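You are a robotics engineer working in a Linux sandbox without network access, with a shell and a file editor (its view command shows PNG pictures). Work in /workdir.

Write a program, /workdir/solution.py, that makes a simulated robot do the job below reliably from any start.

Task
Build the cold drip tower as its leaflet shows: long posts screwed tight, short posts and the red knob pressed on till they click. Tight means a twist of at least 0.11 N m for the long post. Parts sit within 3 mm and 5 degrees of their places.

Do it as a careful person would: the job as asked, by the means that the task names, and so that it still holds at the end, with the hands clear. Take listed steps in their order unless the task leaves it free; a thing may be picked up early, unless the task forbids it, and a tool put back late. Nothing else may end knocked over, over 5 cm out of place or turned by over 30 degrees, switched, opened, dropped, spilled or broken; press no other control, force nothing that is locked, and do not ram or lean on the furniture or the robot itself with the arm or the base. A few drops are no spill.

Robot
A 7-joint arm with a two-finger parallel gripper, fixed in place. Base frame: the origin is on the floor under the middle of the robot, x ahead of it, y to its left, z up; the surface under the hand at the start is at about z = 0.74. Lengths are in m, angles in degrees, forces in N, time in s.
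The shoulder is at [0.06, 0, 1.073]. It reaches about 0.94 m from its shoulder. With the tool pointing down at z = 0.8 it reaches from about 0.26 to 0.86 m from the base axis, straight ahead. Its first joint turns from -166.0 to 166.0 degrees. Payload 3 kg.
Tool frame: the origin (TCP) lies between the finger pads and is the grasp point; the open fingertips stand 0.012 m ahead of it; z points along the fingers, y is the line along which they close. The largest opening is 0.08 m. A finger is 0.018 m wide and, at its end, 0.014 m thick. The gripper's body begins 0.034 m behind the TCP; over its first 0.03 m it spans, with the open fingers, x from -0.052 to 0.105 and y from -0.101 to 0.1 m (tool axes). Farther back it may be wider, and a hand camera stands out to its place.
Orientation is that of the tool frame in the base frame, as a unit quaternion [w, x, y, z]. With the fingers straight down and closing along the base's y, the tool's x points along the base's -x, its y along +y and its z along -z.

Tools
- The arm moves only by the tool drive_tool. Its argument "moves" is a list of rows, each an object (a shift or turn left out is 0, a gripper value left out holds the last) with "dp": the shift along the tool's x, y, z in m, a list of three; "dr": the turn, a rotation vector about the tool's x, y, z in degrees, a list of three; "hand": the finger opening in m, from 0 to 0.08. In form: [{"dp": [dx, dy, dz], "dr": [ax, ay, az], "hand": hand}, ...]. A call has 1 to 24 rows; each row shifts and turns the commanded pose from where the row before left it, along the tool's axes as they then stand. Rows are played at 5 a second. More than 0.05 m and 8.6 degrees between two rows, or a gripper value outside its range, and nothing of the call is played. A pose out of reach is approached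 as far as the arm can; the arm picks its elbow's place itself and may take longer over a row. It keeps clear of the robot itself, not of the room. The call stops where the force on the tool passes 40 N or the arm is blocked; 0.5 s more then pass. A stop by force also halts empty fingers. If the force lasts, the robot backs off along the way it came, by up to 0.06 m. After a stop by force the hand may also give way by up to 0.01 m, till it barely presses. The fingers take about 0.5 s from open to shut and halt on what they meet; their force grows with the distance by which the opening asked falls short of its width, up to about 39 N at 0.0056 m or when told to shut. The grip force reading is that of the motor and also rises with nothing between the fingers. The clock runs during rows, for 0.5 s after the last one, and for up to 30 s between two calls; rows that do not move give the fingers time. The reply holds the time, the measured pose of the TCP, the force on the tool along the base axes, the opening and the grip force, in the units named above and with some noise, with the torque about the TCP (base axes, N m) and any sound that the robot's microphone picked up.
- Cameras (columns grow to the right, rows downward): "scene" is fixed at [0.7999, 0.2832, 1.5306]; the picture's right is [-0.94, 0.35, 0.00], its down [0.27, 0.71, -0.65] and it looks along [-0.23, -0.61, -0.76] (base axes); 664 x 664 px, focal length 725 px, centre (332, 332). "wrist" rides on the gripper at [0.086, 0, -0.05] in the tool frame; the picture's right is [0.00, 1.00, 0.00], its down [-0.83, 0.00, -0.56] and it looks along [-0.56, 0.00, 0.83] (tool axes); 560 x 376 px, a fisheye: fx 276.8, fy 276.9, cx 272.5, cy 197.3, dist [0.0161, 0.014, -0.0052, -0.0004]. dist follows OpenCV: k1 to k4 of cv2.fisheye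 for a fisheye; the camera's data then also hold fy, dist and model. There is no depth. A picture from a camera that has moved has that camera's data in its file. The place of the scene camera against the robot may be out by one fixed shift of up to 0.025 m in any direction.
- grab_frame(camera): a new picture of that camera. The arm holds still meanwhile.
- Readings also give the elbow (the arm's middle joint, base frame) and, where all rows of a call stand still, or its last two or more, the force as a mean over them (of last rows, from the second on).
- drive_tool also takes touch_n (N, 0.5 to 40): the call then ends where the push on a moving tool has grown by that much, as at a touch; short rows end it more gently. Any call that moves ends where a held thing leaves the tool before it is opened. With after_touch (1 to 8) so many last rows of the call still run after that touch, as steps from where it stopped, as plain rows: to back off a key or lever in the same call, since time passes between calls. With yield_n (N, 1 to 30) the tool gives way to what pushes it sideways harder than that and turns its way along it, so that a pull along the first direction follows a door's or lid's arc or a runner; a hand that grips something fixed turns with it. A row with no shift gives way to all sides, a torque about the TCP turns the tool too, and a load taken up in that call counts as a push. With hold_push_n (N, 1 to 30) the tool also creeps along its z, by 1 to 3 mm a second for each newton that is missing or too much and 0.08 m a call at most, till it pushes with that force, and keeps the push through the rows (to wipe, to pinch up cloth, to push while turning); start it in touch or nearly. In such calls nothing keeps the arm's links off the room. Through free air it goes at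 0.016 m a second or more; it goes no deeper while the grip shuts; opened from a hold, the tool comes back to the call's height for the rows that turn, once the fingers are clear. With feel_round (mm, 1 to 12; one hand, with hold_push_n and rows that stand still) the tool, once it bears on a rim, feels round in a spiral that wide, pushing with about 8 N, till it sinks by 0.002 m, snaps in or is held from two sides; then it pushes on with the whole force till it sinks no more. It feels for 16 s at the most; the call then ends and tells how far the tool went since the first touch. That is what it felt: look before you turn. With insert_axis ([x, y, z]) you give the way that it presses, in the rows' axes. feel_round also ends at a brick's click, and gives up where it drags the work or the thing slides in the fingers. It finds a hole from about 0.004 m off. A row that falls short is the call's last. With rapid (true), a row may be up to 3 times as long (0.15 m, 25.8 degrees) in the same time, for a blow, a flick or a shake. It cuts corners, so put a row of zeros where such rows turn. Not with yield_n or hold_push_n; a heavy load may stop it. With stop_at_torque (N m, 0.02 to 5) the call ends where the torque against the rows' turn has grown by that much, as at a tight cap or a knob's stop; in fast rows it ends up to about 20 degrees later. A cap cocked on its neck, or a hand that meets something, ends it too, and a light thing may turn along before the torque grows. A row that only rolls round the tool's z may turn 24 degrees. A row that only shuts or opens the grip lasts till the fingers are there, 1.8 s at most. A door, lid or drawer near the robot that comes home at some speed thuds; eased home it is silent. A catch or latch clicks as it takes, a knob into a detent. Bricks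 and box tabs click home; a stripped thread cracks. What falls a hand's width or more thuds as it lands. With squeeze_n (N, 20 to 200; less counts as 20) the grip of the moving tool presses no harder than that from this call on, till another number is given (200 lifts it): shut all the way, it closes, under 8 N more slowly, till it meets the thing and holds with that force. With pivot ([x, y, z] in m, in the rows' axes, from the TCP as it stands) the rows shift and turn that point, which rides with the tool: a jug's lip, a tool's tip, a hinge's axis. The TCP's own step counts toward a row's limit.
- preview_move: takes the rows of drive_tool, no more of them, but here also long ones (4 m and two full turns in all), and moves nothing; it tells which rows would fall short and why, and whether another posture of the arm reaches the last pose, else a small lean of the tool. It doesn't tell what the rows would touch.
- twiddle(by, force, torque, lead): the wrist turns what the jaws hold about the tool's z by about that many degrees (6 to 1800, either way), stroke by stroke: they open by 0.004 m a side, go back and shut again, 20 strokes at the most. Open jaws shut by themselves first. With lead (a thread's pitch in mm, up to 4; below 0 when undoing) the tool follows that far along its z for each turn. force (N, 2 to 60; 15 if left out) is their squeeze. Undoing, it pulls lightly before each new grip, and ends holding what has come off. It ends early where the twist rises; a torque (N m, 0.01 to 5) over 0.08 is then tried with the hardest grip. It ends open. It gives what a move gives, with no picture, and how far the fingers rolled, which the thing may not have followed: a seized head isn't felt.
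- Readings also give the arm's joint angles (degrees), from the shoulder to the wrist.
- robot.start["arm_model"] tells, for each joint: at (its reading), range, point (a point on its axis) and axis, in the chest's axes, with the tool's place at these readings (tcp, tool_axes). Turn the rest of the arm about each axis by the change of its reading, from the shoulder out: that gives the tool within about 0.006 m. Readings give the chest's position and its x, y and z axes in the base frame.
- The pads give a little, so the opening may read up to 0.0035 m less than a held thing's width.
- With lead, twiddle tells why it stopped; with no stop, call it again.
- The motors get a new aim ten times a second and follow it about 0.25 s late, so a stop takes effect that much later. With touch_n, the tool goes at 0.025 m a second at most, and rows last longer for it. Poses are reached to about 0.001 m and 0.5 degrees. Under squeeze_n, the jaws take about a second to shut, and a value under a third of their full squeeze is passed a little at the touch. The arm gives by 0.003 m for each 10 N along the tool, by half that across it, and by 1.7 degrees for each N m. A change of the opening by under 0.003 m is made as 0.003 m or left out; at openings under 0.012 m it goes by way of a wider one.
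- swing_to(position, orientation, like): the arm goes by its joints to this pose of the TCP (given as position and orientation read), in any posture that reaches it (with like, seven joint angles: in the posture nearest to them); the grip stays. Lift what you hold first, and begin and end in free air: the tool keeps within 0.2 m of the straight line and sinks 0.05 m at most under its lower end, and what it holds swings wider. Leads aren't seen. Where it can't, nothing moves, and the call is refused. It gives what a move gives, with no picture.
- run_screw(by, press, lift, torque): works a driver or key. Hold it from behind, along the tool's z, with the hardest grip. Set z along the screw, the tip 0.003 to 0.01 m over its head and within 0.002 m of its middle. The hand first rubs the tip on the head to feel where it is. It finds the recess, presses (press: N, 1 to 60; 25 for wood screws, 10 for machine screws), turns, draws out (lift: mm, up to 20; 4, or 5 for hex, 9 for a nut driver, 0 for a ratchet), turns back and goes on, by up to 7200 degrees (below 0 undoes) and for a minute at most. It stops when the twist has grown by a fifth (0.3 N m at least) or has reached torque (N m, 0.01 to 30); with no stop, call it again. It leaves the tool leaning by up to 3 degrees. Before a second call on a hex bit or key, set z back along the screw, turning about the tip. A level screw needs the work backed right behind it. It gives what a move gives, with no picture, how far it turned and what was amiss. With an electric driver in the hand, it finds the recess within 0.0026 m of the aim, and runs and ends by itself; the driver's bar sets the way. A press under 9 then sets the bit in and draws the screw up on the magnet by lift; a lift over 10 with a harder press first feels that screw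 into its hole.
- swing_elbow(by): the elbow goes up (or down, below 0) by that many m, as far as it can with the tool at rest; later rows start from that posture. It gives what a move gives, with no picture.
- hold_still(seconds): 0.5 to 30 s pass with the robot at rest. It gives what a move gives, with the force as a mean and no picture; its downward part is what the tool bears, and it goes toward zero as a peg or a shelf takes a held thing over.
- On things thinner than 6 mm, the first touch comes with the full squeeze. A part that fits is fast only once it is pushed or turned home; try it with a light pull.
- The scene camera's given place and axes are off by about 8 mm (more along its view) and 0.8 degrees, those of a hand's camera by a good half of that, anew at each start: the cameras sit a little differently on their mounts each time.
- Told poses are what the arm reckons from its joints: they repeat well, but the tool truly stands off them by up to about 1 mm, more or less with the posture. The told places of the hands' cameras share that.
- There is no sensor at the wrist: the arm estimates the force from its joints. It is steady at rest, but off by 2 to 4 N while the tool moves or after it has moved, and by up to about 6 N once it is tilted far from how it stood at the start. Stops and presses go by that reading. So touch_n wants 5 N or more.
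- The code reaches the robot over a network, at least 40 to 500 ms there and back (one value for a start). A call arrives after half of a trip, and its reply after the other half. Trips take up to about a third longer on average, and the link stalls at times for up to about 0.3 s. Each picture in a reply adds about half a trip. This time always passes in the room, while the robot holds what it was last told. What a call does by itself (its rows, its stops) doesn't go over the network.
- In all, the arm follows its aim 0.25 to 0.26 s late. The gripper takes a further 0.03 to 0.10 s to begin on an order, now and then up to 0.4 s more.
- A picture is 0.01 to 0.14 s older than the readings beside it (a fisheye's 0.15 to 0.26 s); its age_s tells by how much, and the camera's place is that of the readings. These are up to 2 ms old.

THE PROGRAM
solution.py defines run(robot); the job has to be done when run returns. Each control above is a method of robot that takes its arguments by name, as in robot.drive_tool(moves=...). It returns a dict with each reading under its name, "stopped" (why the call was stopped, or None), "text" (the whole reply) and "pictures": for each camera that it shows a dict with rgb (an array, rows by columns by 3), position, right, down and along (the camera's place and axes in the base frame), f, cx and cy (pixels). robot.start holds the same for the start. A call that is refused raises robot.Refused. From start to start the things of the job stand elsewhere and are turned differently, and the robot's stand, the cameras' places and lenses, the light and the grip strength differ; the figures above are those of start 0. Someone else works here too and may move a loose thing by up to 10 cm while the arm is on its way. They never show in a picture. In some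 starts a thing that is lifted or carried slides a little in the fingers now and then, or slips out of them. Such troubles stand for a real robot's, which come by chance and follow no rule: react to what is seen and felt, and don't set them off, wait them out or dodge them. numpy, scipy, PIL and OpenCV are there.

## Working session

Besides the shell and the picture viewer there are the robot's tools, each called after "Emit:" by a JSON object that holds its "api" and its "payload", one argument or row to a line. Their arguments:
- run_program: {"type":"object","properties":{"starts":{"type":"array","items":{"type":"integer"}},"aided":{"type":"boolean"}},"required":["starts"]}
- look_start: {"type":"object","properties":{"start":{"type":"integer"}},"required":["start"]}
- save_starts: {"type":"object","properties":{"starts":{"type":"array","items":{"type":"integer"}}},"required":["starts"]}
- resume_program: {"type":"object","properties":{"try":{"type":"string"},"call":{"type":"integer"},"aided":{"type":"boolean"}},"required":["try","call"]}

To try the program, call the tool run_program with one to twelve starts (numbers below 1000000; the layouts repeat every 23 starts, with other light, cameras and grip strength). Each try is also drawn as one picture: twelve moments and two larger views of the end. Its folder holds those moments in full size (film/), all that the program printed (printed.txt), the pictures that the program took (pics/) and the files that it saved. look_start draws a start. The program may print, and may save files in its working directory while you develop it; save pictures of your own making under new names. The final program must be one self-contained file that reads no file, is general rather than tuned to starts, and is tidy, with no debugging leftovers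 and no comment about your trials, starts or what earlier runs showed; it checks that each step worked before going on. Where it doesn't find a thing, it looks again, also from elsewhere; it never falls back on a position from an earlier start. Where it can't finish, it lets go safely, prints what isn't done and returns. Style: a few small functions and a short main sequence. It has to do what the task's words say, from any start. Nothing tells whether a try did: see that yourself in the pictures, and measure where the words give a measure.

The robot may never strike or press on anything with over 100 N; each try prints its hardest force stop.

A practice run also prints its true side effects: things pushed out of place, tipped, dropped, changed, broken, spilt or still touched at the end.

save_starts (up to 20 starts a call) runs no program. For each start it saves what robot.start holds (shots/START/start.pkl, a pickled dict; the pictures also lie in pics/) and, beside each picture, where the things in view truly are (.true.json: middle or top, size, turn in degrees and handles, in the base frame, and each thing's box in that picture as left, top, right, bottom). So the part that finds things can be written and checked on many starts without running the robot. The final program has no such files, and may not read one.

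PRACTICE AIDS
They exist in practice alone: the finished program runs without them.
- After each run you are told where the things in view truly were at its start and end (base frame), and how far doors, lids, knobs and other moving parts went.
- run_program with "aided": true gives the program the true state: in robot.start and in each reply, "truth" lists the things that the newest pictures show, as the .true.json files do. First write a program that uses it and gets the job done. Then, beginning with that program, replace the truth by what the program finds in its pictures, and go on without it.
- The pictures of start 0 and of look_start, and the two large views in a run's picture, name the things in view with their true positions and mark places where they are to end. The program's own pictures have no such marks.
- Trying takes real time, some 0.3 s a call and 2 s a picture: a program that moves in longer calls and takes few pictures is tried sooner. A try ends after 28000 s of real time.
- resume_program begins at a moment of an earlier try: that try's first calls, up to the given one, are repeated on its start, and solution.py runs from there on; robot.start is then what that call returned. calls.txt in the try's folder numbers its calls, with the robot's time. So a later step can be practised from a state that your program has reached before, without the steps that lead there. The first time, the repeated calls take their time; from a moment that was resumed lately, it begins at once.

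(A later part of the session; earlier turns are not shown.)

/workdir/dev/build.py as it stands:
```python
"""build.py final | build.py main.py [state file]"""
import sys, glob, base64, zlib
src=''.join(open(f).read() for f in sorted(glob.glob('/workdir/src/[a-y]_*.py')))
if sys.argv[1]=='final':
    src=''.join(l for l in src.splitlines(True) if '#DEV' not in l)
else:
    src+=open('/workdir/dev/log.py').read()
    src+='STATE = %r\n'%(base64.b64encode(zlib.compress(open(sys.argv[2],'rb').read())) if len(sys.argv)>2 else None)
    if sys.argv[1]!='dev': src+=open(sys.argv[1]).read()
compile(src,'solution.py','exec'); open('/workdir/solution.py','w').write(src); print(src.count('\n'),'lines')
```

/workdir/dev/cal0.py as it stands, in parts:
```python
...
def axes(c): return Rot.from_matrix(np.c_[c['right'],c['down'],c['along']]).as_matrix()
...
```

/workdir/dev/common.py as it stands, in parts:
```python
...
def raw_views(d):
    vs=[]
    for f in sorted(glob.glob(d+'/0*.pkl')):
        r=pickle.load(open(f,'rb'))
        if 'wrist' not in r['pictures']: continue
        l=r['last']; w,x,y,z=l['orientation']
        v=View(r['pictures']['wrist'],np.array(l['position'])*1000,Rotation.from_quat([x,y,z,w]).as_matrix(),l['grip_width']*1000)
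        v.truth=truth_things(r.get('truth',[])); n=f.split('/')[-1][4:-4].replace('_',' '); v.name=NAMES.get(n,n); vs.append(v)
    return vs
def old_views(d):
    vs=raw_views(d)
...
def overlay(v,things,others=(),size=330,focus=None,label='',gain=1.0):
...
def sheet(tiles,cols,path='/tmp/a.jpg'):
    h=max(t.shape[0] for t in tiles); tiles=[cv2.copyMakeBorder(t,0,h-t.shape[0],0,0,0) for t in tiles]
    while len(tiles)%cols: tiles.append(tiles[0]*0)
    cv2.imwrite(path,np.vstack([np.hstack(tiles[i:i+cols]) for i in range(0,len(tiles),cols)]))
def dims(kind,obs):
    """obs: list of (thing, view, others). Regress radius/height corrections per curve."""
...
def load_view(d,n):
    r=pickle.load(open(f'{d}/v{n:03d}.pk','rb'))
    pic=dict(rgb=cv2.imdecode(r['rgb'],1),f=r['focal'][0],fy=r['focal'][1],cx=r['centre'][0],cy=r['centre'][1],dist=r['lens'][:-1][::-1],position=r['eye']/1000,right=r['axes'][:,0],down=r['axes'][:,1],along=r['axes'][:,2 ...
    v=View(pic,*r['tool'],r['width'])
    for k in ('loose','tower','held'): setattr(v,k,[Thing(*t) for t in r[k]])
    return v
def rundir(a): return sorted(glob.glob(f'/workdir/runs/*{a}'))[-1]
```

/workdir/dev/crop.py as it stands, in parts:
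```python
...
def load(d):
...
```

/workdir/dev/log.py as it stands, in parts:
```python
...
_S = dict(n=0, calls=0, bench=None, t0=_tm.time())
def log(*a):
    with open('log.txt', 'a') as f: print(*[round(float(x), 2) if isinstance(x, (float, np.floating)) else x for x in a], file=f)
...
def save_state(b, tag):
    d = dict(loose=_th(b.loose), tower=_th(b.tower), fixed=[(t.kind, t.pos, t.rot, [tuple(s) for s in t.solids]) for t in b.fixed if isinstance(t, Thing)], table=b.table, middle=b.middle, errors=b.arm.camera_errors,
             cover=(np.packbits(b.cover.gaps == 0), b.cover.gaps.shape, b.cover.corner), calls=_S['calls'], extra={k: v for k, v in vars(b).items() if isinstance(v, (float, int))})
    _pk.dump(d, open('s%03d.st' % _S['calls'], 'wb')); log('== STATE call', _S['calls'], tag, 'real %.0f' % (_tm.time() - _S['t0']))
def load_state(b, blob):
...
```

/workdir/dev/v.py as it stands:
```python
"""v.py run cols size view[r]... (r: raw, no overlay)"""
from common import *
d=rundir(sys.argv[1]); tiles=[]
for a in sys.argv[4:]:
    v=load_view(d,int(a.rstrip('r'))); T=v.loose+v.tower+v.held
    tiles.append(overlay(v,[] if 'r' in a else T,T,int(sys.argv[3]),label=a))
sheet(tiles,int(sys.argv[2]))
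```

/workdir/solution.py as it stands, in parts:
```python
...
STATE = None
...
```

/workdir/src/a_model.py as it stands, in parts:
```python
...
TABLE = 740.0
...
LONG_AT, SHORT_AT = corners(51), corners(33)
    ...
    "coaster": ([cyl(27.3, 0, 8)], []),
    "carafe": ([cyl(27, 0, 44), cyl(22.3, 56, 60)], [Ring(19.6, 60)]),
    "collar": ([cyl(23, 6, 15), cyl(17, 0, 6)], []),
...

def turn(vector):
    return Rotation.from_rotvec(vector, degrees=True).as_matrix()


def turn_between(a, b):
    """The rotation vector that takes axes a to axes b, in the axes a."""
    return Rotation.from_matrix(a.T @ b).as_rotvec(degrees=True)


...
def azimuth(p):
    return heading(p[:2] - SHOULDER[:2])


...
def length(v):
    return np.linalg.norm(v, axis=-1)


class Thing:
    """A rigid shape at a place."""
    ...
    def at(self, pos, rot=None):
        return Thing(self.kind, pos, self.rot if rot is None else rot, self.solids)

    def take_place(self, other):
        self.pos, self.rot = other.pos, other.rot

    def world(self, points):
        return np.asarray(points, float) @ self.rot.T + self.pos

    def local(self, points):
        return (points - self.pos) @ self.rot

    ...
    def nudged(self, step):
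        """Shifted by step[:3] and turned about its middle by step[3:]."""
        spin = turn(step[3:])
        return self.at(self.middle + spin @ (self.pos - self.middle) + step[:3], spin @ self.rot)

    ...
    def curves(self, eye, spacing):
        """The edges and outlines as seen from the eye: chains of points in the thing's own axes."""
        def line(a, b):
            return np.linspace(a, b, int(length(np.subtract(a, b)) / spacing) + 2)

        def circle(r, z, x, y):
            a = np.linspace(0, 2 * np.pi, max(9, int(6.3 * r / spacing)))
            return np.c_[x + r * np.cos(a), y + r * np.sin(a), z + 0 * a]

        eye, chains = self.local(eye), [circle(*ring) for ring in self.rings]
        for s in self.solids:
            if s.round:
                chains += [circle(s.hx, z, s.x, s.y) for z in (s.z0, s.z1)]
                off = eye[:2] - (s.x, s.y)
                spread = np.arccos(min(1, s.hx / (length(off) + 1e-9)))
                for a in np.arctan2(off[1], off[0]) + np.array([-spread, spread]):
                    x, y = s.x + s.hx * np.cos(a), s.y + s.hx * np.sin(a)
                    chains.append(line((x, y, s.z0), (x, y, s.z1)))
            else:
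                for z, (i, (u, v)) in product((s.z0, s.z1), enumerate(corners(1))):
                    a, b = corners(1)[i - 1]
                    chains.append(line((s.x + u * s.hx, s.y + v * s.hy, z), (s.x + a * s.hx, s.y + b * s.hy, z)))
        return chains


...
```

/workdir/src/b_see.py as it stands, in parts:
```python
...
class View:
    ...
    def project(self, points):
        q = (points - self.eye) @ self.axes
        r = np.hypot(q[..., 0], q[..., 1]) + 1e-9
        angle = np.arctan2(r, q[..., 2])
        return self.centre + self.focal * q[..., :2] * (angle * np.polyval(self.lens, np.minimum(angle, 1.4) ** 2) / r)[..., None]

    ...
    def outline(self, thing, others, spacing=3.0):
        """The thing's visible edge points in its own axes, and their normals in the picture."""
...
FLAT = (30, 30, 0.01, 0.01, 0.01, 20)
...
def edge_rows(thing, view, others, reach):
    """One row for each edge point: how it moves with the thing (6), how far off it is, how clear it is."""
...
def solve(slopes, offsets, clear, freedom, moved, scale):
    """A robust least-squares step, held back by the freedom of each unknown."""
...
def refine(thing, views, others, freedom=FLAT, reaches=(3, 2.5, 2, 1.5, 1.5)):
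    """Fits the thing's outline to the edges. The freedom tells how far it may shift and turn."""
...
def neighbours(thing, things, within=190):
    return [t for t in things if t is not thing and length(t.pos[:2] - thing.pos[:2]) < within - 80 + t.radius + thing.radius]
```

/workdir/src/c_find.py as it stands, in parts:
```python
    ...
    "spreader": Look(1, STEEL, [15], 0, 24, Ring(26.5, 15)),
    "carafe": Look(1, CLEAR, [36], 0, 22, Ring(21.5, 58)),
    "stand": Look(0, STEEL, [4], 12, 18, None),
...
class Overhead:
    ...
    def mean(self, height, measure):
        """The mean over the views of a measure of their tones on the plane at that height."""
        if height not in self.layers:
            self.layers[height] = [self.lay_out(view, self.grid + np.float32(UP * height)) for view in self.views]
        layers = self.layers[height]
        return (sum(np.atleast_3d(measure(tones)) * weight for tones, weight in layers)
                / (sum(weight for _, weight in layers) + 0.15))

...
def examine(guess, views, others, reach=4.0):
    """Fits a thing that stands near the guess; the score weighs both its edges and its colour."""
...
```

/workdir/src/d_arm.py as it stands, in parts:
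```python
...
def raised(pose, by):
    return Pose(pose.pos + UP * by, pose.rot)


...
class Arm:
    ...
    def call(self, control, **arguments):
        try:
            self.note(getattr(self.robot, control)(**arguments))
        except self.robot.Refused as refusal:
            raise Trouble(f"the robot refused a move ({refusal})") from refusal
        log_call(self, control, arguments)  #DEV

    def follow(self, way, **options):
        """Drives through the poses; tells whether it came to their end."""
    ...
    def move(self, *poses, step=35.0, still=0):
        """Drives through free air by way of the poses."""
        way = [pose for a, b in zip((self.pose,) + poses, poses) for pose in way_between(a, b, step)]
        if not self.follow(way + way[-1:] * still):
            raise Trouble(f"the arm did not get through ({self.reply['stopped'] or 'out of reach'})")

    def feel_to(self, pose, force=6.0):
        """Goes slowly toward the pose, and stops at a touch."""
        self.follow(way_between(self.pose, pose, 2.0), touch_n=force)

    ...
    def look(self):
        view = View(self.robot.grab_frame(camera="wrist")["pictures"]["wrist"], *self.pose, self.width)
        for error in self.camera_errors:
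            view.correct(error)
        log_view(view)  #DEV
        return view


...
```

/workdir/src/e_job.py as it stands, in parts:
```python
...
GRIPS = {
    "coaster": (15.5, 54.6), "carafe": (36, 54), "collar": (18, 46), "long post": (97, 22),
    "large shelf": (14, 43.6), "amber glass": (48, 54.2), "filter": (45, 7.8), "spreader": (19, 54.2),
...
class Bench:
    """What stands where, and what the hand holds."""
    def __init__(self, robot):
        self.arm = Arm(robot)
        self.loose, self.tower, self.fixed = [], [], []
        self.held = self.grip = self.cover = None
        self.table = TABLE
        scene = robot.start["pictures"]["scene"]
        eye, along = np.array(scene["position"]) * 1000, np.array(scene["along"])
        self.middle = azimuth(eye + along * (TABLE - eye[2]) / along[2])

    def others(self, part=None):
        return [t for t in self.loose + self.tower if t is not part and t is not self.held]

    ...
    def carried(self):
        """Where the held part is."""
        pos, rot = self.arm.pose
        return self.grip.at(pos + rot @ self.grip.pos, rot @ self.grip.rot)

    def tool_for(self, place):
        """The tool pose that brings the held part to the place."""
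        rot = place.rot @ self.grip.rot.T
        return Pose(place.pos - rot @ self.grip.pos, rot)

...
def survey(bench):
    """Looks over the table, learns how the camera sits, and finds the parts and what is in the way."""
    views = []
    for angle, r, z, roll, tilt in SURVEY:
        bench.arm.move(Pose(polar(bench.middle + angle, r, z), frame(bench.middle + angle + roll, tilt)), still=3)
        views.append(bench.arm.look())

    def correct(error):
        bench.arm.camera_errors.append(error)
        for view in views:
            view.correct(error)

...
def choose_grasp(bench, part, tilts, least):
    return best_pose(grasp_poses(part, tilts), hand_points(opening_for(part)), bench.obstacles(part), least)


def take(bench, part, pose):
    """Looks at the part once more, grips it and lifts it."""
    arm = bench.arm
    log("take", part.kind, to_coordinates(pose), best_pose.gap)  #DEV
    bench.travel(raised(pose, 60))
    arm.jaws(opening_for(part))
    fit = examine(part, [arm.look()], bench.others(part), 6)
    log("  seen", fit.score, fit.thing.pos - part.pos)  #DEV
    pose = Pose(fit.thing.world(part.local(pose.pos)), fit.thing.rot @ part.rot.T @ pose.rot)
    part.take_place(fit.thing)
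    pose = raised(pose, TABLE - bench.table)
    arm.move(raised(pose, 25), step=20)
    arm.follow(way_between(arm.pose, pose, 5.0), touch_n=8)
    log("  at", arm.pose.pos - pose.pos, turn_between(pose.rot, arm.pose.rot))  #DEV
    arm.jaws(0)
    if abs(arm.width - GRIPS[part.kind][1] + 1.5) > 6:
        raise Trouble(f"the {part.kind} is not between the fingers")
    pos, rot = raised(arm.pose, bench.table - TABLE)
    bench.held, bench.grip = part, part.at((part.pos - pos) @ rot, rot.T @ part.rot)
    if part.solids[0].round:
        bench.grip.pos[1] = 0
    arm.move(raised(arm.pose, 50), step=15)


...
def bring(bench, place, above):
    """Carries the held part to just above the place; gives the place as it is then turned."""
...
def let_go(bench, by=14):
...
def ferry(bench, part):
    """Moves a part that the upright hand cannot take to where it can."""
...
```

View /tmp/a.jpg

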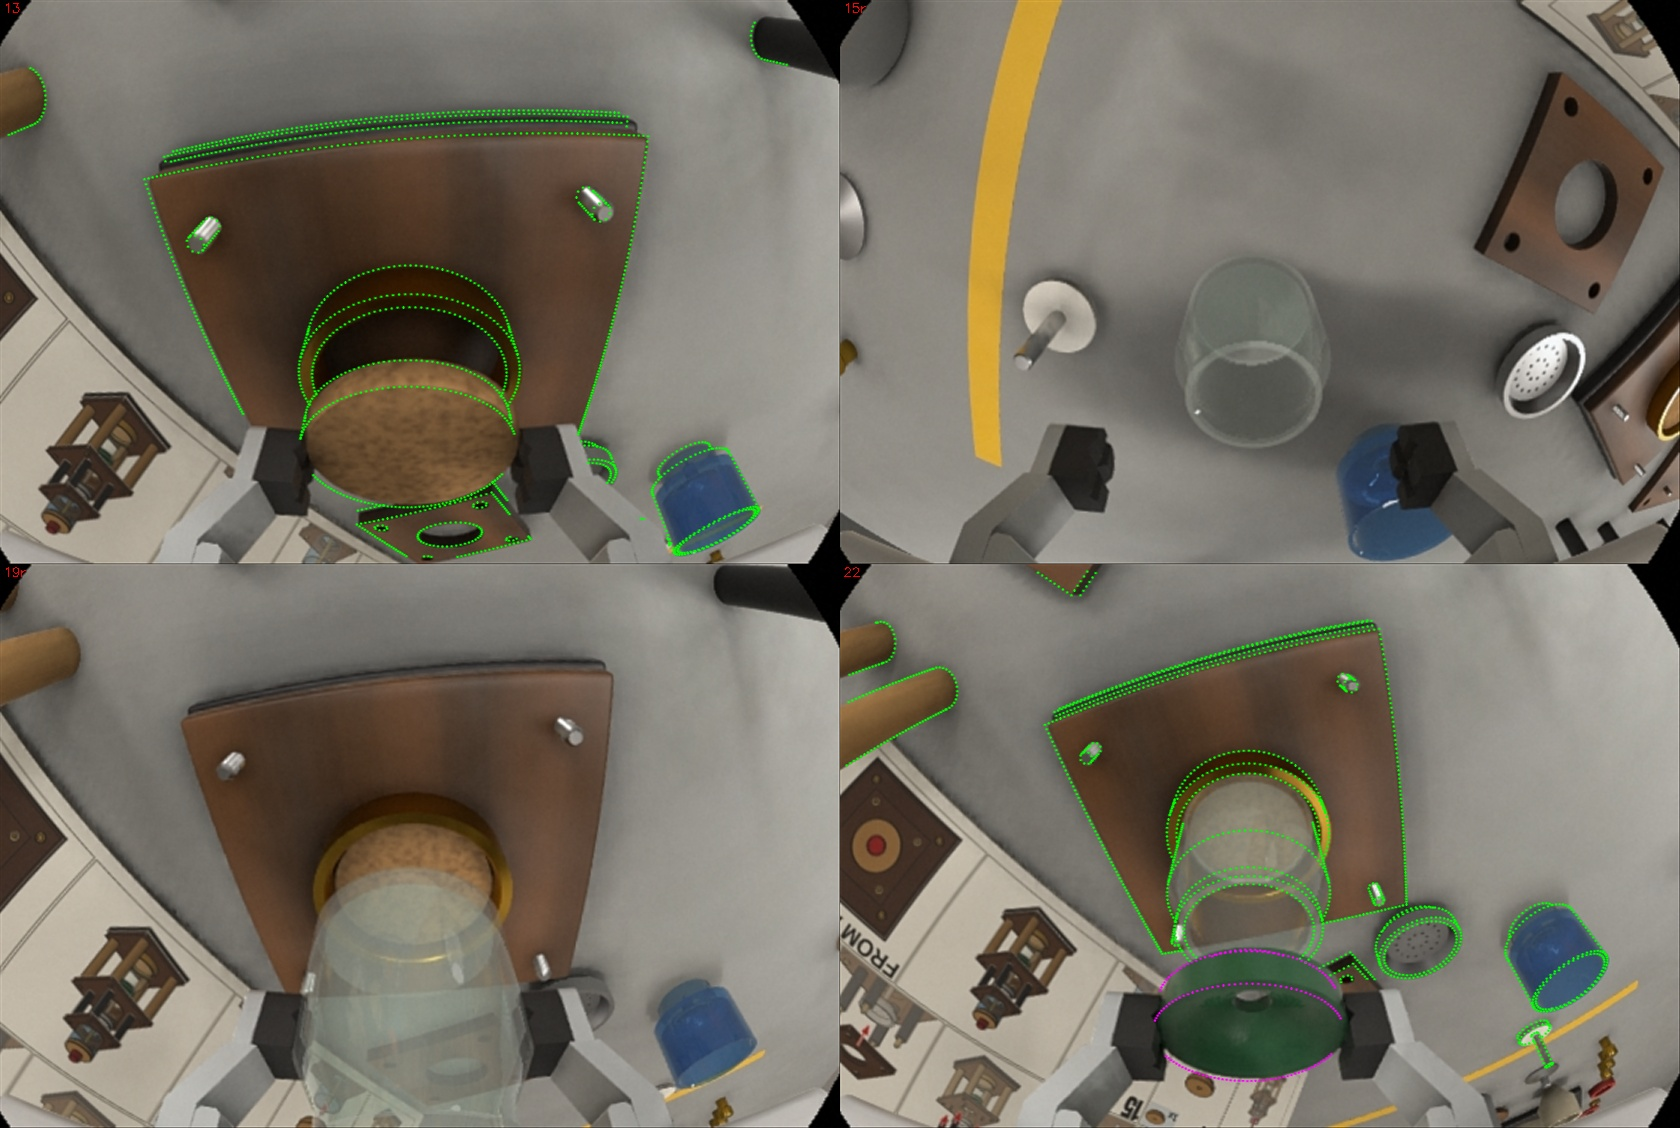

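```bash
cd /workdir && python - <<'EOF'
s=open('src/a_model.py').read()
s=s.replace("for z in (s.z0, s.z1)]\n                off","for z in (s.z0, s.z1) if (self.kind, z) not in ROUNDED]\n                off")
s=s.replace('''}


def turn(''','''}
ROUNDED = {("carafe", 44), ("carafe", 56)}


def turn(''')
open('src/a_model.py','w').write(s)
EOF
cat > dev/t5.py <<'EOF'
from common import *
def bundle(views,things,reach,lens):
    blocks,size=[],11+6*len(views)+3*len(things)
    for (i,view),(j,thing) in product(enumerate(views),enumerate(things)):
        O=neighbours(thing,things)+getattr(view,'held',[])
        rows=edge_rows(thing,view,O,reach)
        if not len(rows): continue
        own,n=view.outline(thing,O); uv=view.project(thing.world(own))
        lever=np.cross(thing.middle-view.eye,view.axes.T).T*np.pi/180
        b=np.zeros((len(rows),size+2))
        b[:,:6]=np.c_[-rows[:,:3]@view.axes,rows[:,:3]@lever-rows[:,3:6]@view.axes]; b[:,6]=rows[:,2]
        rad=((uv-view.centre)*n).sum(1)/100
        b[:,7]=rad; b[:,8:10]=n; b[:,10]=rad*(length(uv-view.centre)/277)**2
        b[:,11+6*i:17+6*i]=b[:,:6]; b[:,11+6*len(views)+3*j+np.arange(3)]=rows[:,[0,1,5]]; b[:,size:]=rows[:,6:]; blocks.append(b)
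    rows=np.vstack(blocks)
    st=solve(rows[:,:size],rows[:,size],rows[:,-1]/4,[9]*7+lens+[.15,.15,.15,.015,.015,.015]*len(views)+[5]*(3*len(things)),np.zeros(size),.35*reach)
    for t,(x,y,a) in zip(things,st[11+6*len(views):].reshape(-1,3)): t.take_place(t.nudged(np.r_[x,y,st[6],0,0,a]))
    for v in views: v.correct(st[:6]); v.focal=v.focal*(1+st[7]/100); v.centre=v.centre+st[8:10]; v.lens=v.lens+[0,0,0,st[10]/100,0]
    return st[:11]
d=rundir('008_start0')
for ns in (range(9),list(range(9))+[9,10,11,12,13]):
  for lens in ([1e-4]*4,[2,2,2,2]):
    vs=[load_view(d,n) for n in ns]; v=load_view(d,9); T=[t for t in v.loose+v.tower if t.kind not in('rod','coaster','carafe')]
    e=sum(bundle(vs,T,r,lens) for r in (2,1.5,1.5,1.5)); print(len(vs),e,T[0].pos[2])
for n in (15,17,18,20):
    v=load_view(d,n); t=[t for t in v.loose+v.tower if t.kind=='carafe'][0]; f=examine(t,[v],v.loose+v.tower,6); print(n,f.score,f.thing.pos)
EOF
python dev/t5.py
```

```text
9 [-0.47 -2.48 -2.03 -0.24  0.14  0.43 -0.02 -0.   -0.   -0.   -0.  ] 738.4474819909101
9 [-0.49 -2.82 -2.46 -0.17  0.1   0.42 -0.27  0.25 -0.22 -0.53 -0.19] 738.2006447616669
14 [-0.16 -1.02 -1.73 -0.03  0.1   0.4   0.14 -0.   -0.   -0.   -0.  ] 738.6067655054787
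14 [-0.56 -0.73  1.08  0.23 -0.39  0.39 -0.06 -0.89 -2.6  -0.78  0.32] 738.4073495940473
15 0.3798318070205199 [ 842.05 -136.77  738.47]
17 0.3755758331127555 [734.31 111.55 738.46]
18 0.329993706249521 [734.23 111.57 738.46]
20 0.2427364402972106 [ 671.32 -379.38  768.46]
```

```bash
cd /workdir && python - <<'EOF'
s=open('dev/common.py').read()
s=s.replace("    return v\ndef rundir","    if not v.tower:\n        for e in pickle.load(open(sorted(glob.glob(d+'/s*.st'))[0],'rb'))['errors']: v.correct(e)\n    return v\ndef rundir")
open('dev/common.py','w').write(s)
s=open('dev/t5.py').read()
s=s[:s.index('for n in (15,17')]+'''
tiles=[]
for n,p in ((15,[845.5,-136.6,738.5]),(20,[670.5,-378.5,768.5]),(22,[670.5,-378.5,768.5])):
    v=load_view(d,n); t=Thing('carafe',p); tiles+=[overlay(v,[t],[],420,t,gain=1.3)]
    a=overlay(v,[],[],420,t).astype(float); tiles+=[np.clip((a-a.mean((0,1)))*3+128,0,255).astype('u1')]
sheet(tiles[0::2]+tiles[1::2],3)
'''
open('dev/t5.py','w').write(s)
EOF
python dev/t5.py
```

```text
9 [-0.03  0.04  0.01  0.01  0.    0.   -0.03 -0.   -0.   -0.   -0.  ] 738.4376640842526
9 [-0.06 -0.26 -0.39  0.09 -0.04  0.   -0.25  0.23 -0.23 -0.56 -0.18] 738.2169237176324
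14 [-0.12 -0.02 -0.43 -0.01  0.01 -0.01  0.74 -0.   -0.   -0.   -0.  ] 739.2072650993417
14 [-0.29 -0.27 -0.24  0.14 -0.12 -0.    0.53 -0.01 -0.74 -0.85  0.01] 738.997641956418
```

View /tmp/a.jpg

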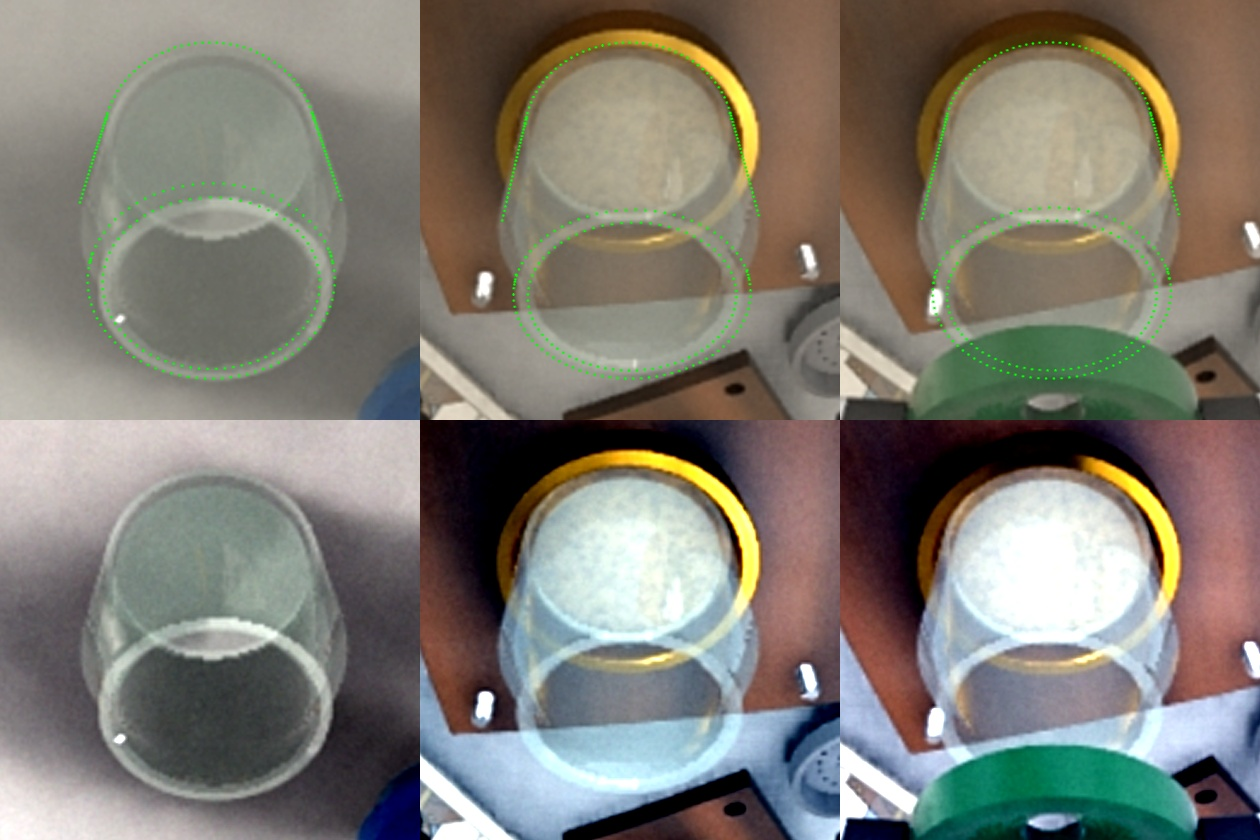

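```bash
cd /workdir && sed -i 's/cyl(22.3, 56, 60)\], \[Ring(19.6, 60)\]/cyl(21, 56, 60)], [Ring(18.5, 60)]/' src/a_model.py && sed -i 's/Ring(21.5, 58)/Ring(20, 60)/' src/c_find.py && cat > dev/t6.py <<'EOF'
from common import *
d=rundir('008_start0'); obs=[]
for n in (15,17,18,20):
    v=load_view(d,n); t=[t for t in v.loose+v.tower if t.kind=='carafe'][0]; f=examine(t,[v],v.loose+v.tower,6); print(n,f.score,f.thing.pos); obs.append((f.thing,v,[]))
dims('carafe',obs[:3])
EOF
python dev/t6.py
python - <<'EOF'
s=open('src/e_job.py').read()
s=s.replace("    pos, rot = raised(arm.pose, bench.table - TABLE)\n","    pos, rot = arm.pose\n")
s=s.replace('"carafe": (36, 54)','"carafe": (42, 54)')
open('src/e_job.py','w').write(s)
EOF
cat > dev/m1.py <<'EOF'
def tail(arm): log('   ', [l for l in arm.reply['text'].split('\n') if l.split(':')[0] not in ('time_s','position','orientation','wrist_force','grip_width','finger_force','joint angles','elbow','chest position','chest axes') and not l.startswith('stopped')])
def put(bench, kind, carrier, offset, above=25, deep=8):
    arm = bench.arm
    save_state(bench, kind)
    parts = [t for t in bench.loose if t.kind == kind]
    part = next((p for p in parts if choose_grasp(bench, p, (0,), 4)), parts[0])
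    if not choose_grasp(bench, part, (0,), 4): ferry(bench, part)
    take(bench, part, choose_grasp(bench, part, (0,), 4))
    c = next(t for t in bench.tower if t.kind == carrier)
    place = bring(bench, Thing(kind, c.world(offset), bench.tower[0].rot), above)
    view, (pos, rot) = arm.look(), arm.pose
    fit = refine(bench.carried(), [view], [], (3, 3, .3, 1, 1, 3), (8, 6, 4, 3, 2, 2))
    seen = fit.thing.at((fit.thing.pos - pos) @ rot, rot.T @ fit.thing.rot)
    log("  grip", round(fit.score, 2), fit.count, bench.grip.pos, "->", seen.pos, bench.grip.rot @ turn_between(bench.grip.rot, seen.rot))
    bench.grip = seen
    fit = refine(c, [view], bench.others(c) + [bench.carried()], FLAT, (4, 3, 2, 2))
    log("  carrier", fit.score, fit.count, fit.thing.pos - c.pos, turn_between(c.rot, fit.thing.rot))
    place = place.at(fit.thing.world(c.local(place.pos)), fit.thing.rot @ c.rot.T @ place.rot); c.take_place(fit.thing)
    arm.move(raised(bench.tool_for(place), above - 8), step=4)
    log('  hover', bench.carried().pos - place.pos, bench.carried().lean)
    arm.feel_to(raised(bench.tool_for(place), -deep))
    log('  down', bench.carried().pos - place.pos)
    if kind != 'filter' and bench.carried().pos[2] - place.pos[2] > 4:
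        arm.follow([arm.pose] * 5, hold_push_n=8, feel_round=4); tail(arm); log('  felt', bench.carried().pos - place.pos)
    if kind == 'long post':
        arm.call('twiddle', by=1440, force=15, torque=0.15, lead=1.0); tail(arm); log('  screwed', bench.carried().pos - place.pos)
    if kind in ('short post', 'knob'):
        arm.follow([arm.pose] * 12, hold_push_n=28); tail(arm); log('  pressed', bench.carried().pos - place.pos)
    let_go(bench, 5 if kind == 'filter' else 14)
    bench.loose.remove(part); bench.tower.append(part)
    part.take_place(place.at(np.r_[place.pos[:2], part.pos[2] if kind in ('amber glass', 'blue glass', 'rod') else place.pos[2]], place.rot if kind == 'x' else bench.tower[0].rot))
    fit = refine(part, [arm.look()], bench.others(part), (3, 3, 1, .01, .01, 3), (6, 4, 3, 2, 2))
    log('  placed', fit.score, fit.thing.pos - part.pos, c.local(fit.thing.pos)); part.pos[:2] = fit.thing.pos[:2]; part.rot = fit.thing.rot
PLAN = [('long post', 'base', (-51, 51, 22)), ('long post', 'base', (51, -51, 22)), ('long post', 'base', (-51, -51, 22)), ('large shelf', 'base', (0, 0, 127), 30),
        ('amber glass', 'large shelf', (0, 0, -4), 30), ('filter', 'amber glass', (0, 0, 4), 65), ('spreader', 'amber glass', (0, 0, 50)),
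        *[('short post', 'large shelf', (*c, 10)) for c in SHORT_AT], ('small shelf', 'large shelf', (0, 0, 75), 30), ('blue glass', 'small shelf', (0, 0, 0), 30),
        ('rod', 'blue glass', (0, 0, 5), 65), ('lid', 'blue glass', (0, 0, 50), 45), ('knob', 'rod', (0, 0, 62), 25)]
def run(robot):
    bench = _S['bench'] = Bench(robot); load_state(bench, STATE)
    if len(bench.tower) == 5:
        for k in ('small shelf', 'spreader'): ferry(bench, next(t for t in bench.loose if t.kind == k))
    for step in PLAN[len(bench.tower) - 5:]: put(bench, *step)
    save_state(bench, 'end')
EOF
python dev/build.py dev/m1.py runs/008_start0/s104.st
```

```text
15 0.5197339421865248 [ 843.79 -136.8   738.47]
17 0.5388357883194674 [734.02 109.8  738.46]
18 0.4404158556168129 [734.18 110.27 738.46]
20 0.385407776471397 [ 669.78 -379.36  768.46]
   carafe       ring r18.5 z60     n=  423 dr=-0.31 dz=-0.77 dpos= 0.00 support=0.50
   carafe       circ r27 z0        n=  267 dr= 0.20 dz= 1.89 dpos= 0.00 support=0.65
   carafe       circ r27 z44       n=  162 dr= 0.22 dz= 0.00 dpos= 0.00 support=0.79
   carafe       side r27           n=  643 dr= 0.20 dz= 0.28 dpos= 0.00 support=0.61
   carafe       circ r21 z56       n=   16 dr= 0.07 dz=-0.00 dpos= 0.00 support=0.77
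   carafe       circ r21 z60       n=   16 dr= 0.10 dz=-0.00 dpos= 0.00 support=0.78
1023 lines
```

Emit:
{"api": "resume_program", "payload": {
  "try": "008_start0",
  "call": 104,
  "aided": true
}}

```text
start 0: the program crashed; ended at 274 s after 0 calls; force stops 0; side effects: none; picture: runs/009_start0/film.png
truly, at the start (base frame, m): drip tower base middle [0.671, -0.379, 0.758], turned -158.0 degrees; cork coaster middle [0.617, -0.199, 0.744], turned 122.0 degrees; glass carafe middle [0.845, -0.137, 0.77], turned 42.0 degrees; carafe collar middle [0.544, -0.128, 0.748], turned 129.0 degrees; large shelf middle [0.491, -0.478, 0.75], turned -124.0 degrees; amber grounds glass middle [0.644, -0.005, 0.768], turned -137.0 degrees; filter disc middle [0.881, -0.058, 0.761], turned -140.0 degrees; spreader dish middle [0.749, -0.262, 0.747], turned -50.0 degrees; small shelf middle [0.831, -0.301, 0.745], turned -135.0 degrees; blue water glass middle [0.736, -0.166, 0.768], turned -129.0 degrees; valve rod middle [0.324, -0.416, 0.781], turned -105.0 degrees; water glass lid middle [0.383, -0.567, 0.747], turned 8.0 degrees; long post middle [0.622, -0.538, 0.799], turned 71.0 degrees; long post middle [0.594, -0.578, 0.799], turned 49.0 degrees; long post middle [0.539, -0.619, 0.799], turned 23.0 degrees; long post middle [0.466, -0.632, 0.799], turned 49.0 degrees
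truly, at the end (base frame, m): drip tower base middle [0.671, -0.378, 0.758], turned -157.0 degrees; cork coaster middle [0.671, -0.377, 0.766], turned 115.0 degrees; glass carafe middle [0.67, -0.378, 0.8], turned -103.0 degrees; carafe collar middle [0.671, -0.377, 0.831], turned 107.0 degrees; large shelf middle [0.491, -0.478, 0.75], turned -124.0 degrees; amber grounds glass middle [0.644, -0.005, 0.768], turned -137.0 degrees; filter disc middle [0.881, -0.058, 0.761], turned -140.0 degrees; spreader dish middle [0.749, -0.262, 0.747], turned -50.0 degrees; small shelf middle [0.831, -0.301, 0.745], turned -135.0 degrees; blue water glass middle [0.736, -0.166, 0.768], turned -129.0 degrees; valve rod middle [0.324, -0.416, 0.781], turned -105.0 degrees; water glass lid middle [0.383, -0.567, 0.747], turned 8.0 degrees; long post middle [0.622, -0.538, 0.799], turned 71.0 degrees; long post middle [0.594, -0.578, 0.799], turned 49.0 degrees; long post middle [0.698, -0.311, 0.822], turned 96.0 degrees; short post middle [0.528, -0.299, 0.779], turned 73.0 degrees
Traceback (most recent call last):
  File "solution.py", line 1019, in run
    bench = _S['bench'] = Bench(robot); load_state(bench, STATE)
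                          ~~~~~^^^^^^^
  File "solution.py", line 805, in __init__
    scene = robot.start["pictures"]["scene"]
            ~~~~~~~~~~~~~~~~~~~~~~~^^^^^^^^^
KeyError: 'scene'
```

```bash
cd /workdir && python - <<'EOF'
s=open('src/e_job.py').read()
a=s.index('        scene = robot.start'); b=s.index('    def others')
s=s[:a]+'\n'+s[b:]
s=s.replace("        self.table = TABLE\n","        self.table, self.middle = TABLE, 0.0\n")
s=s.replace('''    views = []
    for angle, r''','''    scene = bench.arm.robot.start["pictures"]["scene"]
    eye, along = np.array(scene["position"]) * 1000, np.array(scene["along"])
    bench.middle, views = azimuth(eye + along * (TABLE - eye[2]) / along[2]), []
    for angle, r''')
open('src/e_job.py','w').write(s)
EOF
python dev/build.py dev/m1.py runs/008_start0/s104.st
```

```text
1022 lines
```

Emit:
{"api": "resume_program", "payload": {
  "try": "008_start0",
  "call": 104,
  "aided": true
}}

```text
start 0: the program crashed; ended at 685 s after 116 calls; force stops 0; side effects: none; picture: runs/010_start0/film.png
truly, at the start (base frame, m): drip tower base middle [0.671, -0.379, 0.758], turned -158.0 degrees; cork coaster middle [0.617, -0.199, 0.744], turned 122.0 degrees; glass carafe middle [0.845, -0.137, 0.77], turned 42.0 degrees; carafe collar middle [0.544, -0.128, 0.748], turned 129.0 degrees; large shelf middle [0.491, -0.478, 0.75], turned -124.0 degrees; amber grounds glass middle [0.644, -0.005, 0.768], turned -137.0 degrees; filter disc middle [0.881, -0.058, 0.761], turned -140.0 degrees; spreader dish middle [0.749, -0.262, 0.747], turned -50.0 degrees; small shelf middle [0.831, -0.301, 0.745], turned -135.0 degrees; blue water glass middle [0.736, -0.166, 0.768], turned -129.0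 degrees; valve rod middle [0.324, -0.416, 0.781], turned -105.0 degrees; water glass lid middle [0.383, -0.567, 0.747], turned 8.0 degrees; long post middle [0.622, -0.538, 0.799], turned 71.0 degrees; long post middle [0.594, -0.578, 0.799], turned 49.0 degrees; long post middle [0.539, -0.619, 0.799], turned 23.0 degrees; long post middle [0.466, -0.632, 0.799], turned 49.0 degrees
truly, at the end (base frame, m): drip tower base middle [0.67, -0.377, 0.758], turned -157.0 degrees; cork coaster middle [0.67, -0.377, 0.766], turned 115.0 degrees; glass carafe middle [0.669, -0.378, 0.8], turned -103.0 degrees; large shelf middle [0.671, -0.378, 0.878], turned -67.0 degrees; amber grounds glass middle [0.67, -0.378, 0.885], turned -173.0 degrees; filter disc middle [0.835, -0.125, 0.761], turned -139.0 degrees; spreader dish middle [0.72, 0.109, 0.747], turned -95.0 degrees; small shelf middle [0.541, -0.147, 0.745], turned 136.0 degrees; blue water glass middle [0.736, -0.166, 0.768], turned -129.0 degrees; valve rod middle [0.324, -0.416, 0.781], turned -105.0 degrees; water glass lid middle [0.383, -0.567, 0.747], turned 8.0 degrees; long post middle [0.737, -0.404, 0.822], turned 88.0 degrees; long post middle [0.603, -0.35, 0.822], turned 54.0 degrees; long post middle [0.697, -0.31, 0.822], turned 96.0 degrees; short post middle [0.528, -0.299, 0.779], turned 73.0 degrees; short post middle [0.461, -0.358, 0.779], turned 10.0 degrees
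Traceback (most recent call last):
  File "solution.py", line 1021, in run
    for step in PLAN[len(bench.tower) - 5:]: put(bench, *step)
                                             ~~~^^^^^^^^^^^^^^
  File "solution.py", line 986, in put
    if not choose_grasp(bench, part, (0,), 4): ferry(bench, part)
                                               ~~~~~^^^^^^^^^^^^^
  File "solution.py", line 940, in ferry
    take(bench, part, pose)
    ~~~~^^^^^^^^^^^^^^^^^^^
  File "solution.py", line 887, in take
    raise Trouble(f"the {part.kind} is not between the fingers")
<run_path>.Trouble: the filter is not between the fingers
```

```bash
cd /workdir && cat > dev/l.sh <<'EOF'
#!/bin/bash
# l.sh run [from-pattern]: compact log
f=$(ls -d /workdir/runs/*$1 | tail -1)/log.txt
sed -n "/${2:-.}/,\$p" $f | sed -E "s/stopped in row [0-9]+: the force on the tool changed.*/TOUCH/; s/; the commanded pose.*//; s/stopped in row [0-9]+: //; s/ +/ /g; s/'//g; s/\[ /[/g; s/drive \{moves: 2\}.* w /jaws /; s/drive \{moves: [0-9]+, /{/; s/ t[0-9]+ / /; s/-0\. /0 /g" | grep -v "touch_n: 8}.*[0-9] *$" | grep -v swing | tr '\n' '|' | sed 's/|== /\n== /g; s/| */| /g'; echo
EOF
chmod +x dev/l.sh; dev/l.sh 010_start0; tail -1 runs/010_start0/calls.txt
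```

```text
take small shelf [-19.3 841.2 754.9 150.9 -26.8 -14.1] 19.32| #107 jaws 45.9 | view 0| seen 0.65 [-1.7 0.1 0 ]| at [-0.2 -0.3 -0.9] [-0.1 -0.1 -0.1]| #111 jaws 24.1 | bring [-18.2 532.5 756.9 66.2 13.2 -27.1] 33.13| view 1| grip 0.69 394 [-8.6 31.1 14.6] -> [-5.4 33. 16.3] [0.7 -0.7 -0.8]| #116 {touch_n: 6.0} [565.2 -167. 755.1] F [-1.2, -1.4, -0.2] w 24.1 TOUCH| #117 jaws 38.1 | view 2| ferried 0.64 [-3.5 -1.5 0. ]| take spreader [-20.8 737.4 757.5 119.6 -5. -8.7] 8.6| #122 jaws 76.2 | view 3| seen 0.71 [-0.7 0.5 0. ]| at [0.1 0.1 0.2] [0.2 0.1 -0.1]| #126 jaws 52.5 | bring [9.4 670. 760.6 45.3 7. -7.3] 27.5| view 4| grip 0.76 307 [-3.5 0. 20.3] -> [-2.7 1. 20. ] [-0.3 0.1 0 ]| #130 {touch_n: 6.0} [720.7 109.7 759.3] F [0.1, -1.3, -0.1] w 52.5 TOUCH| #131 jaws 66.5 | view 5| ferried 0.54 [-0.6 0.5 0. ]
== STATE call 134 long post real 50| take long post [-52.3 782.8 835.5 45. 0. 0 ] 27.83| #137 jaws 43.5 | view 6| seen 0.73 [0.3 0.2 0 ]| at [0.5 -0.6 -0.1] [0.1 0.1 -0.5]| #141 jaws 22.0 | bring [-32.7 648.2 858.8 48. 0 -0.2] 27.59| view 7| grip 0.62 219 [0.4 0. 98.3] -> [0.4 1.2 98.1] [0. 1.1 0. ]| carrier 0.59 519 [0.5 2.2 0 ] [0. 0 1.1]| hover [0. -0.3 17.3] 0.19| #146 {touch_n: 6.0} [604.6 -350.7 861.9] F [1.2, -0.6, 0.9] w 22.0 TOUCH| down [0.6 0.8 3.4]| #147 twidd {by: 1440, force: 15, torque: 0.15, lead: 1.0} [604.1 -350.4 859. ] F [0.3, -0.3, -0.1] w 35.0 the twist at the wrist rose to the torque asked for | [mean force: [0.25, -0.37, -0.05], moment: [-0.08, 0.0, 0.01], fingers rolled: 1032.0, strokes: 8]| screwed [2.3 0.9 0.5]| #148 jaws 49.0 | view 8| placed 0.66 [-0.7 -0.1 0.4] [-51.7 51.2 22.4]
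== STATE call 151 long post real 147| take long post [-43.8 777.9 835.5 60. 0. 0 ] 15.29| #153 jaws 44.0 | view 9| seen 0.66 [0.1 0.8 0 ]| at [-0.3 -0.1 0.3] [-0.1 0.1 0. ]| #157 jaws 21.8 | bring [-30.8 789. 859.2 25.1 0.2 -0.2] 29.29| view 10| grip 0.63 217 [-1. 0. 98.7] -> [-0.6 1.5 98.8] [-0.2 1. 0. ]| carrier 0.65 264 [-1. 0.5 0 ] [0. 0. 0.]| hover [-0.4 0.1 16.7] 0.34| #162 {touch_n: 6.0} [737.4 -404.3 862.3] F [4.1, -3.6, -3.7] w 21.8 TOUCH| down [2. -0.4 3. ]| #163 twidd {by: 1440, force: 15, torque: 0.15, lead: 1.0} [738.4 -402.4 863.5] F [-0.4, -2.4, 0.4] w 34.9 | [mean force: [-0.29, -2.43, 0.49], moment: [0.14, 0.0, 0.09], fingers rolled: 1030.0, strokes: 7]| screwed [1.9 -1.2 4.2]| #164 jaws 48.9 | view 11| placed 0.53 [-0.2 0.3 -0.7] [50.9 -50.7 21.3]
== STATE call 167 long post real 235| take long post [-47.3 786.5 835.5 45. 0. 0 ] 44.88| #169 jaws 43.8 | view 12| seen 0.58 [0.5 0.7 0 ]| at [0.1 0. -0.2] [0.1 0 -0.3]| #173 jaws 21.7 | bring [-37.2 732.9 858.3 43.4 -0.1 -0.1] 15.9| view 13| grip 0.62 217 [0 0. 97.8] -> [0.2 0.9 97.8] [0.1 0.9 0 ]| carrier 0.61 425 [1. 0.7 0 ] [0 0 0.3]| hover [0.4 -0.9 16.4] 0.27| #178 {touch_n: 6.0} [644. -444.4 861.5] F [-1.5, -1.3, -0.5] w 21.6 TOUCH| down [0.4 -0.5 3.2]| #179 twidd {by: 1440, force: 15, torque: 0.15, lead: 1.0} [643.3 -444.6 858.8] F [-0.6, -3.3, -1.0] w 34.2 | [mean force: [-0.5, -3.25, -1.05], moment: [0.13, 0.02, 0.09], fingers rolled: 1060.0, strokes: 7]| screwed [-0.1 -2.6 0.5]| #180 jaws 48.2 | view 14| placed 0.63 [-3.3 -2.2 -1. ] [-54.9 -51.6 21. ]
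== STATE call 183 large shelf real 317| take large shelf [-51.6 655.6 752.5 17.8 0. 0 ] 19.41| #185 jaws 65.2 | view 15| seen 0.06 [0.6 0.2 0. ]| at [-0.2 0 -1.2] [-0.2 0.1 0.3]| #189 jaws 42.6 | bring [-33.5 753.5 880. 56.6 0.2 0.1] 30.61| view 16| grip 0.6 700 [0. 43.2 14.7] -> [-0.3 44.3 13.9] [-0.1 -0.1 0.2]| carrier 0.7 350 [-1.2 -1.5 0. ] [0 0 -0.3]| hover [1. -0.1 22.3] 0.07| #194 {touch_n: 6.0} [688.3 -418.2 880.7] F [-0.8, -0.6, -0.1] w 42.6 TOUCH| down [1.1 0.1 1.4]| #195 jaws 56.6 | view 17| placed 0.71 [0.8 0.1 0.4] [0.8 -0.2 127.4]
== STATE call 198 amber glass real 342| take amber glass [-0.4 583.8 786.5 45. 0. 0 ] 60.76| #200 jaws 76.6 | view 18| seen 0.61 [0.4 0.5 0 ]| at [-0.3 0.4 -0.3] [0.3 0 0.1]| #204 jaws 53.8 | bring [-31.7 717.9 910.6 39.4 -0.2 -0.2] 17.24| view 19| grip 0.37 392 [-0.2 0. 49.1] -> [0.6 1.3 48.9] [-0.6 1.1 0 ]| carrier 0.65 517 [0.1 0.1 0. ] [0 0 0.]| hover [-0.6 0.6 21.2] 0.23| #209 {touch_n: 6.0} [671. -378.3 905.6] F [0.2, -0.7, 0.5] w 53.8 TOUCH| down [0.3 -0.5 -4.8]| #210 jaws 67.8 | view 20| placed 0.52 [-0.2 -0.6 -1.8] [-0.4 -0.5 -10.6]
== STATE call 213 filter real 369| take filter [-4. 824.5 783.5 133.2 -14. -14.4] 54.76| #216 jaws 29.8 | view 21| seen 0.45 [-2.4 -0.3 0. ]| at [-0.1 -1.2 0 ] [0.2 0.3 -0.1]| #220 jaws 0.0 | 
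220 684.5 s drive_tool
```

```bash
cd /workdir && python dev/v.py 010_start0 3 560 14 15r 16 19r 20r 21
```

```text
(no output)
```

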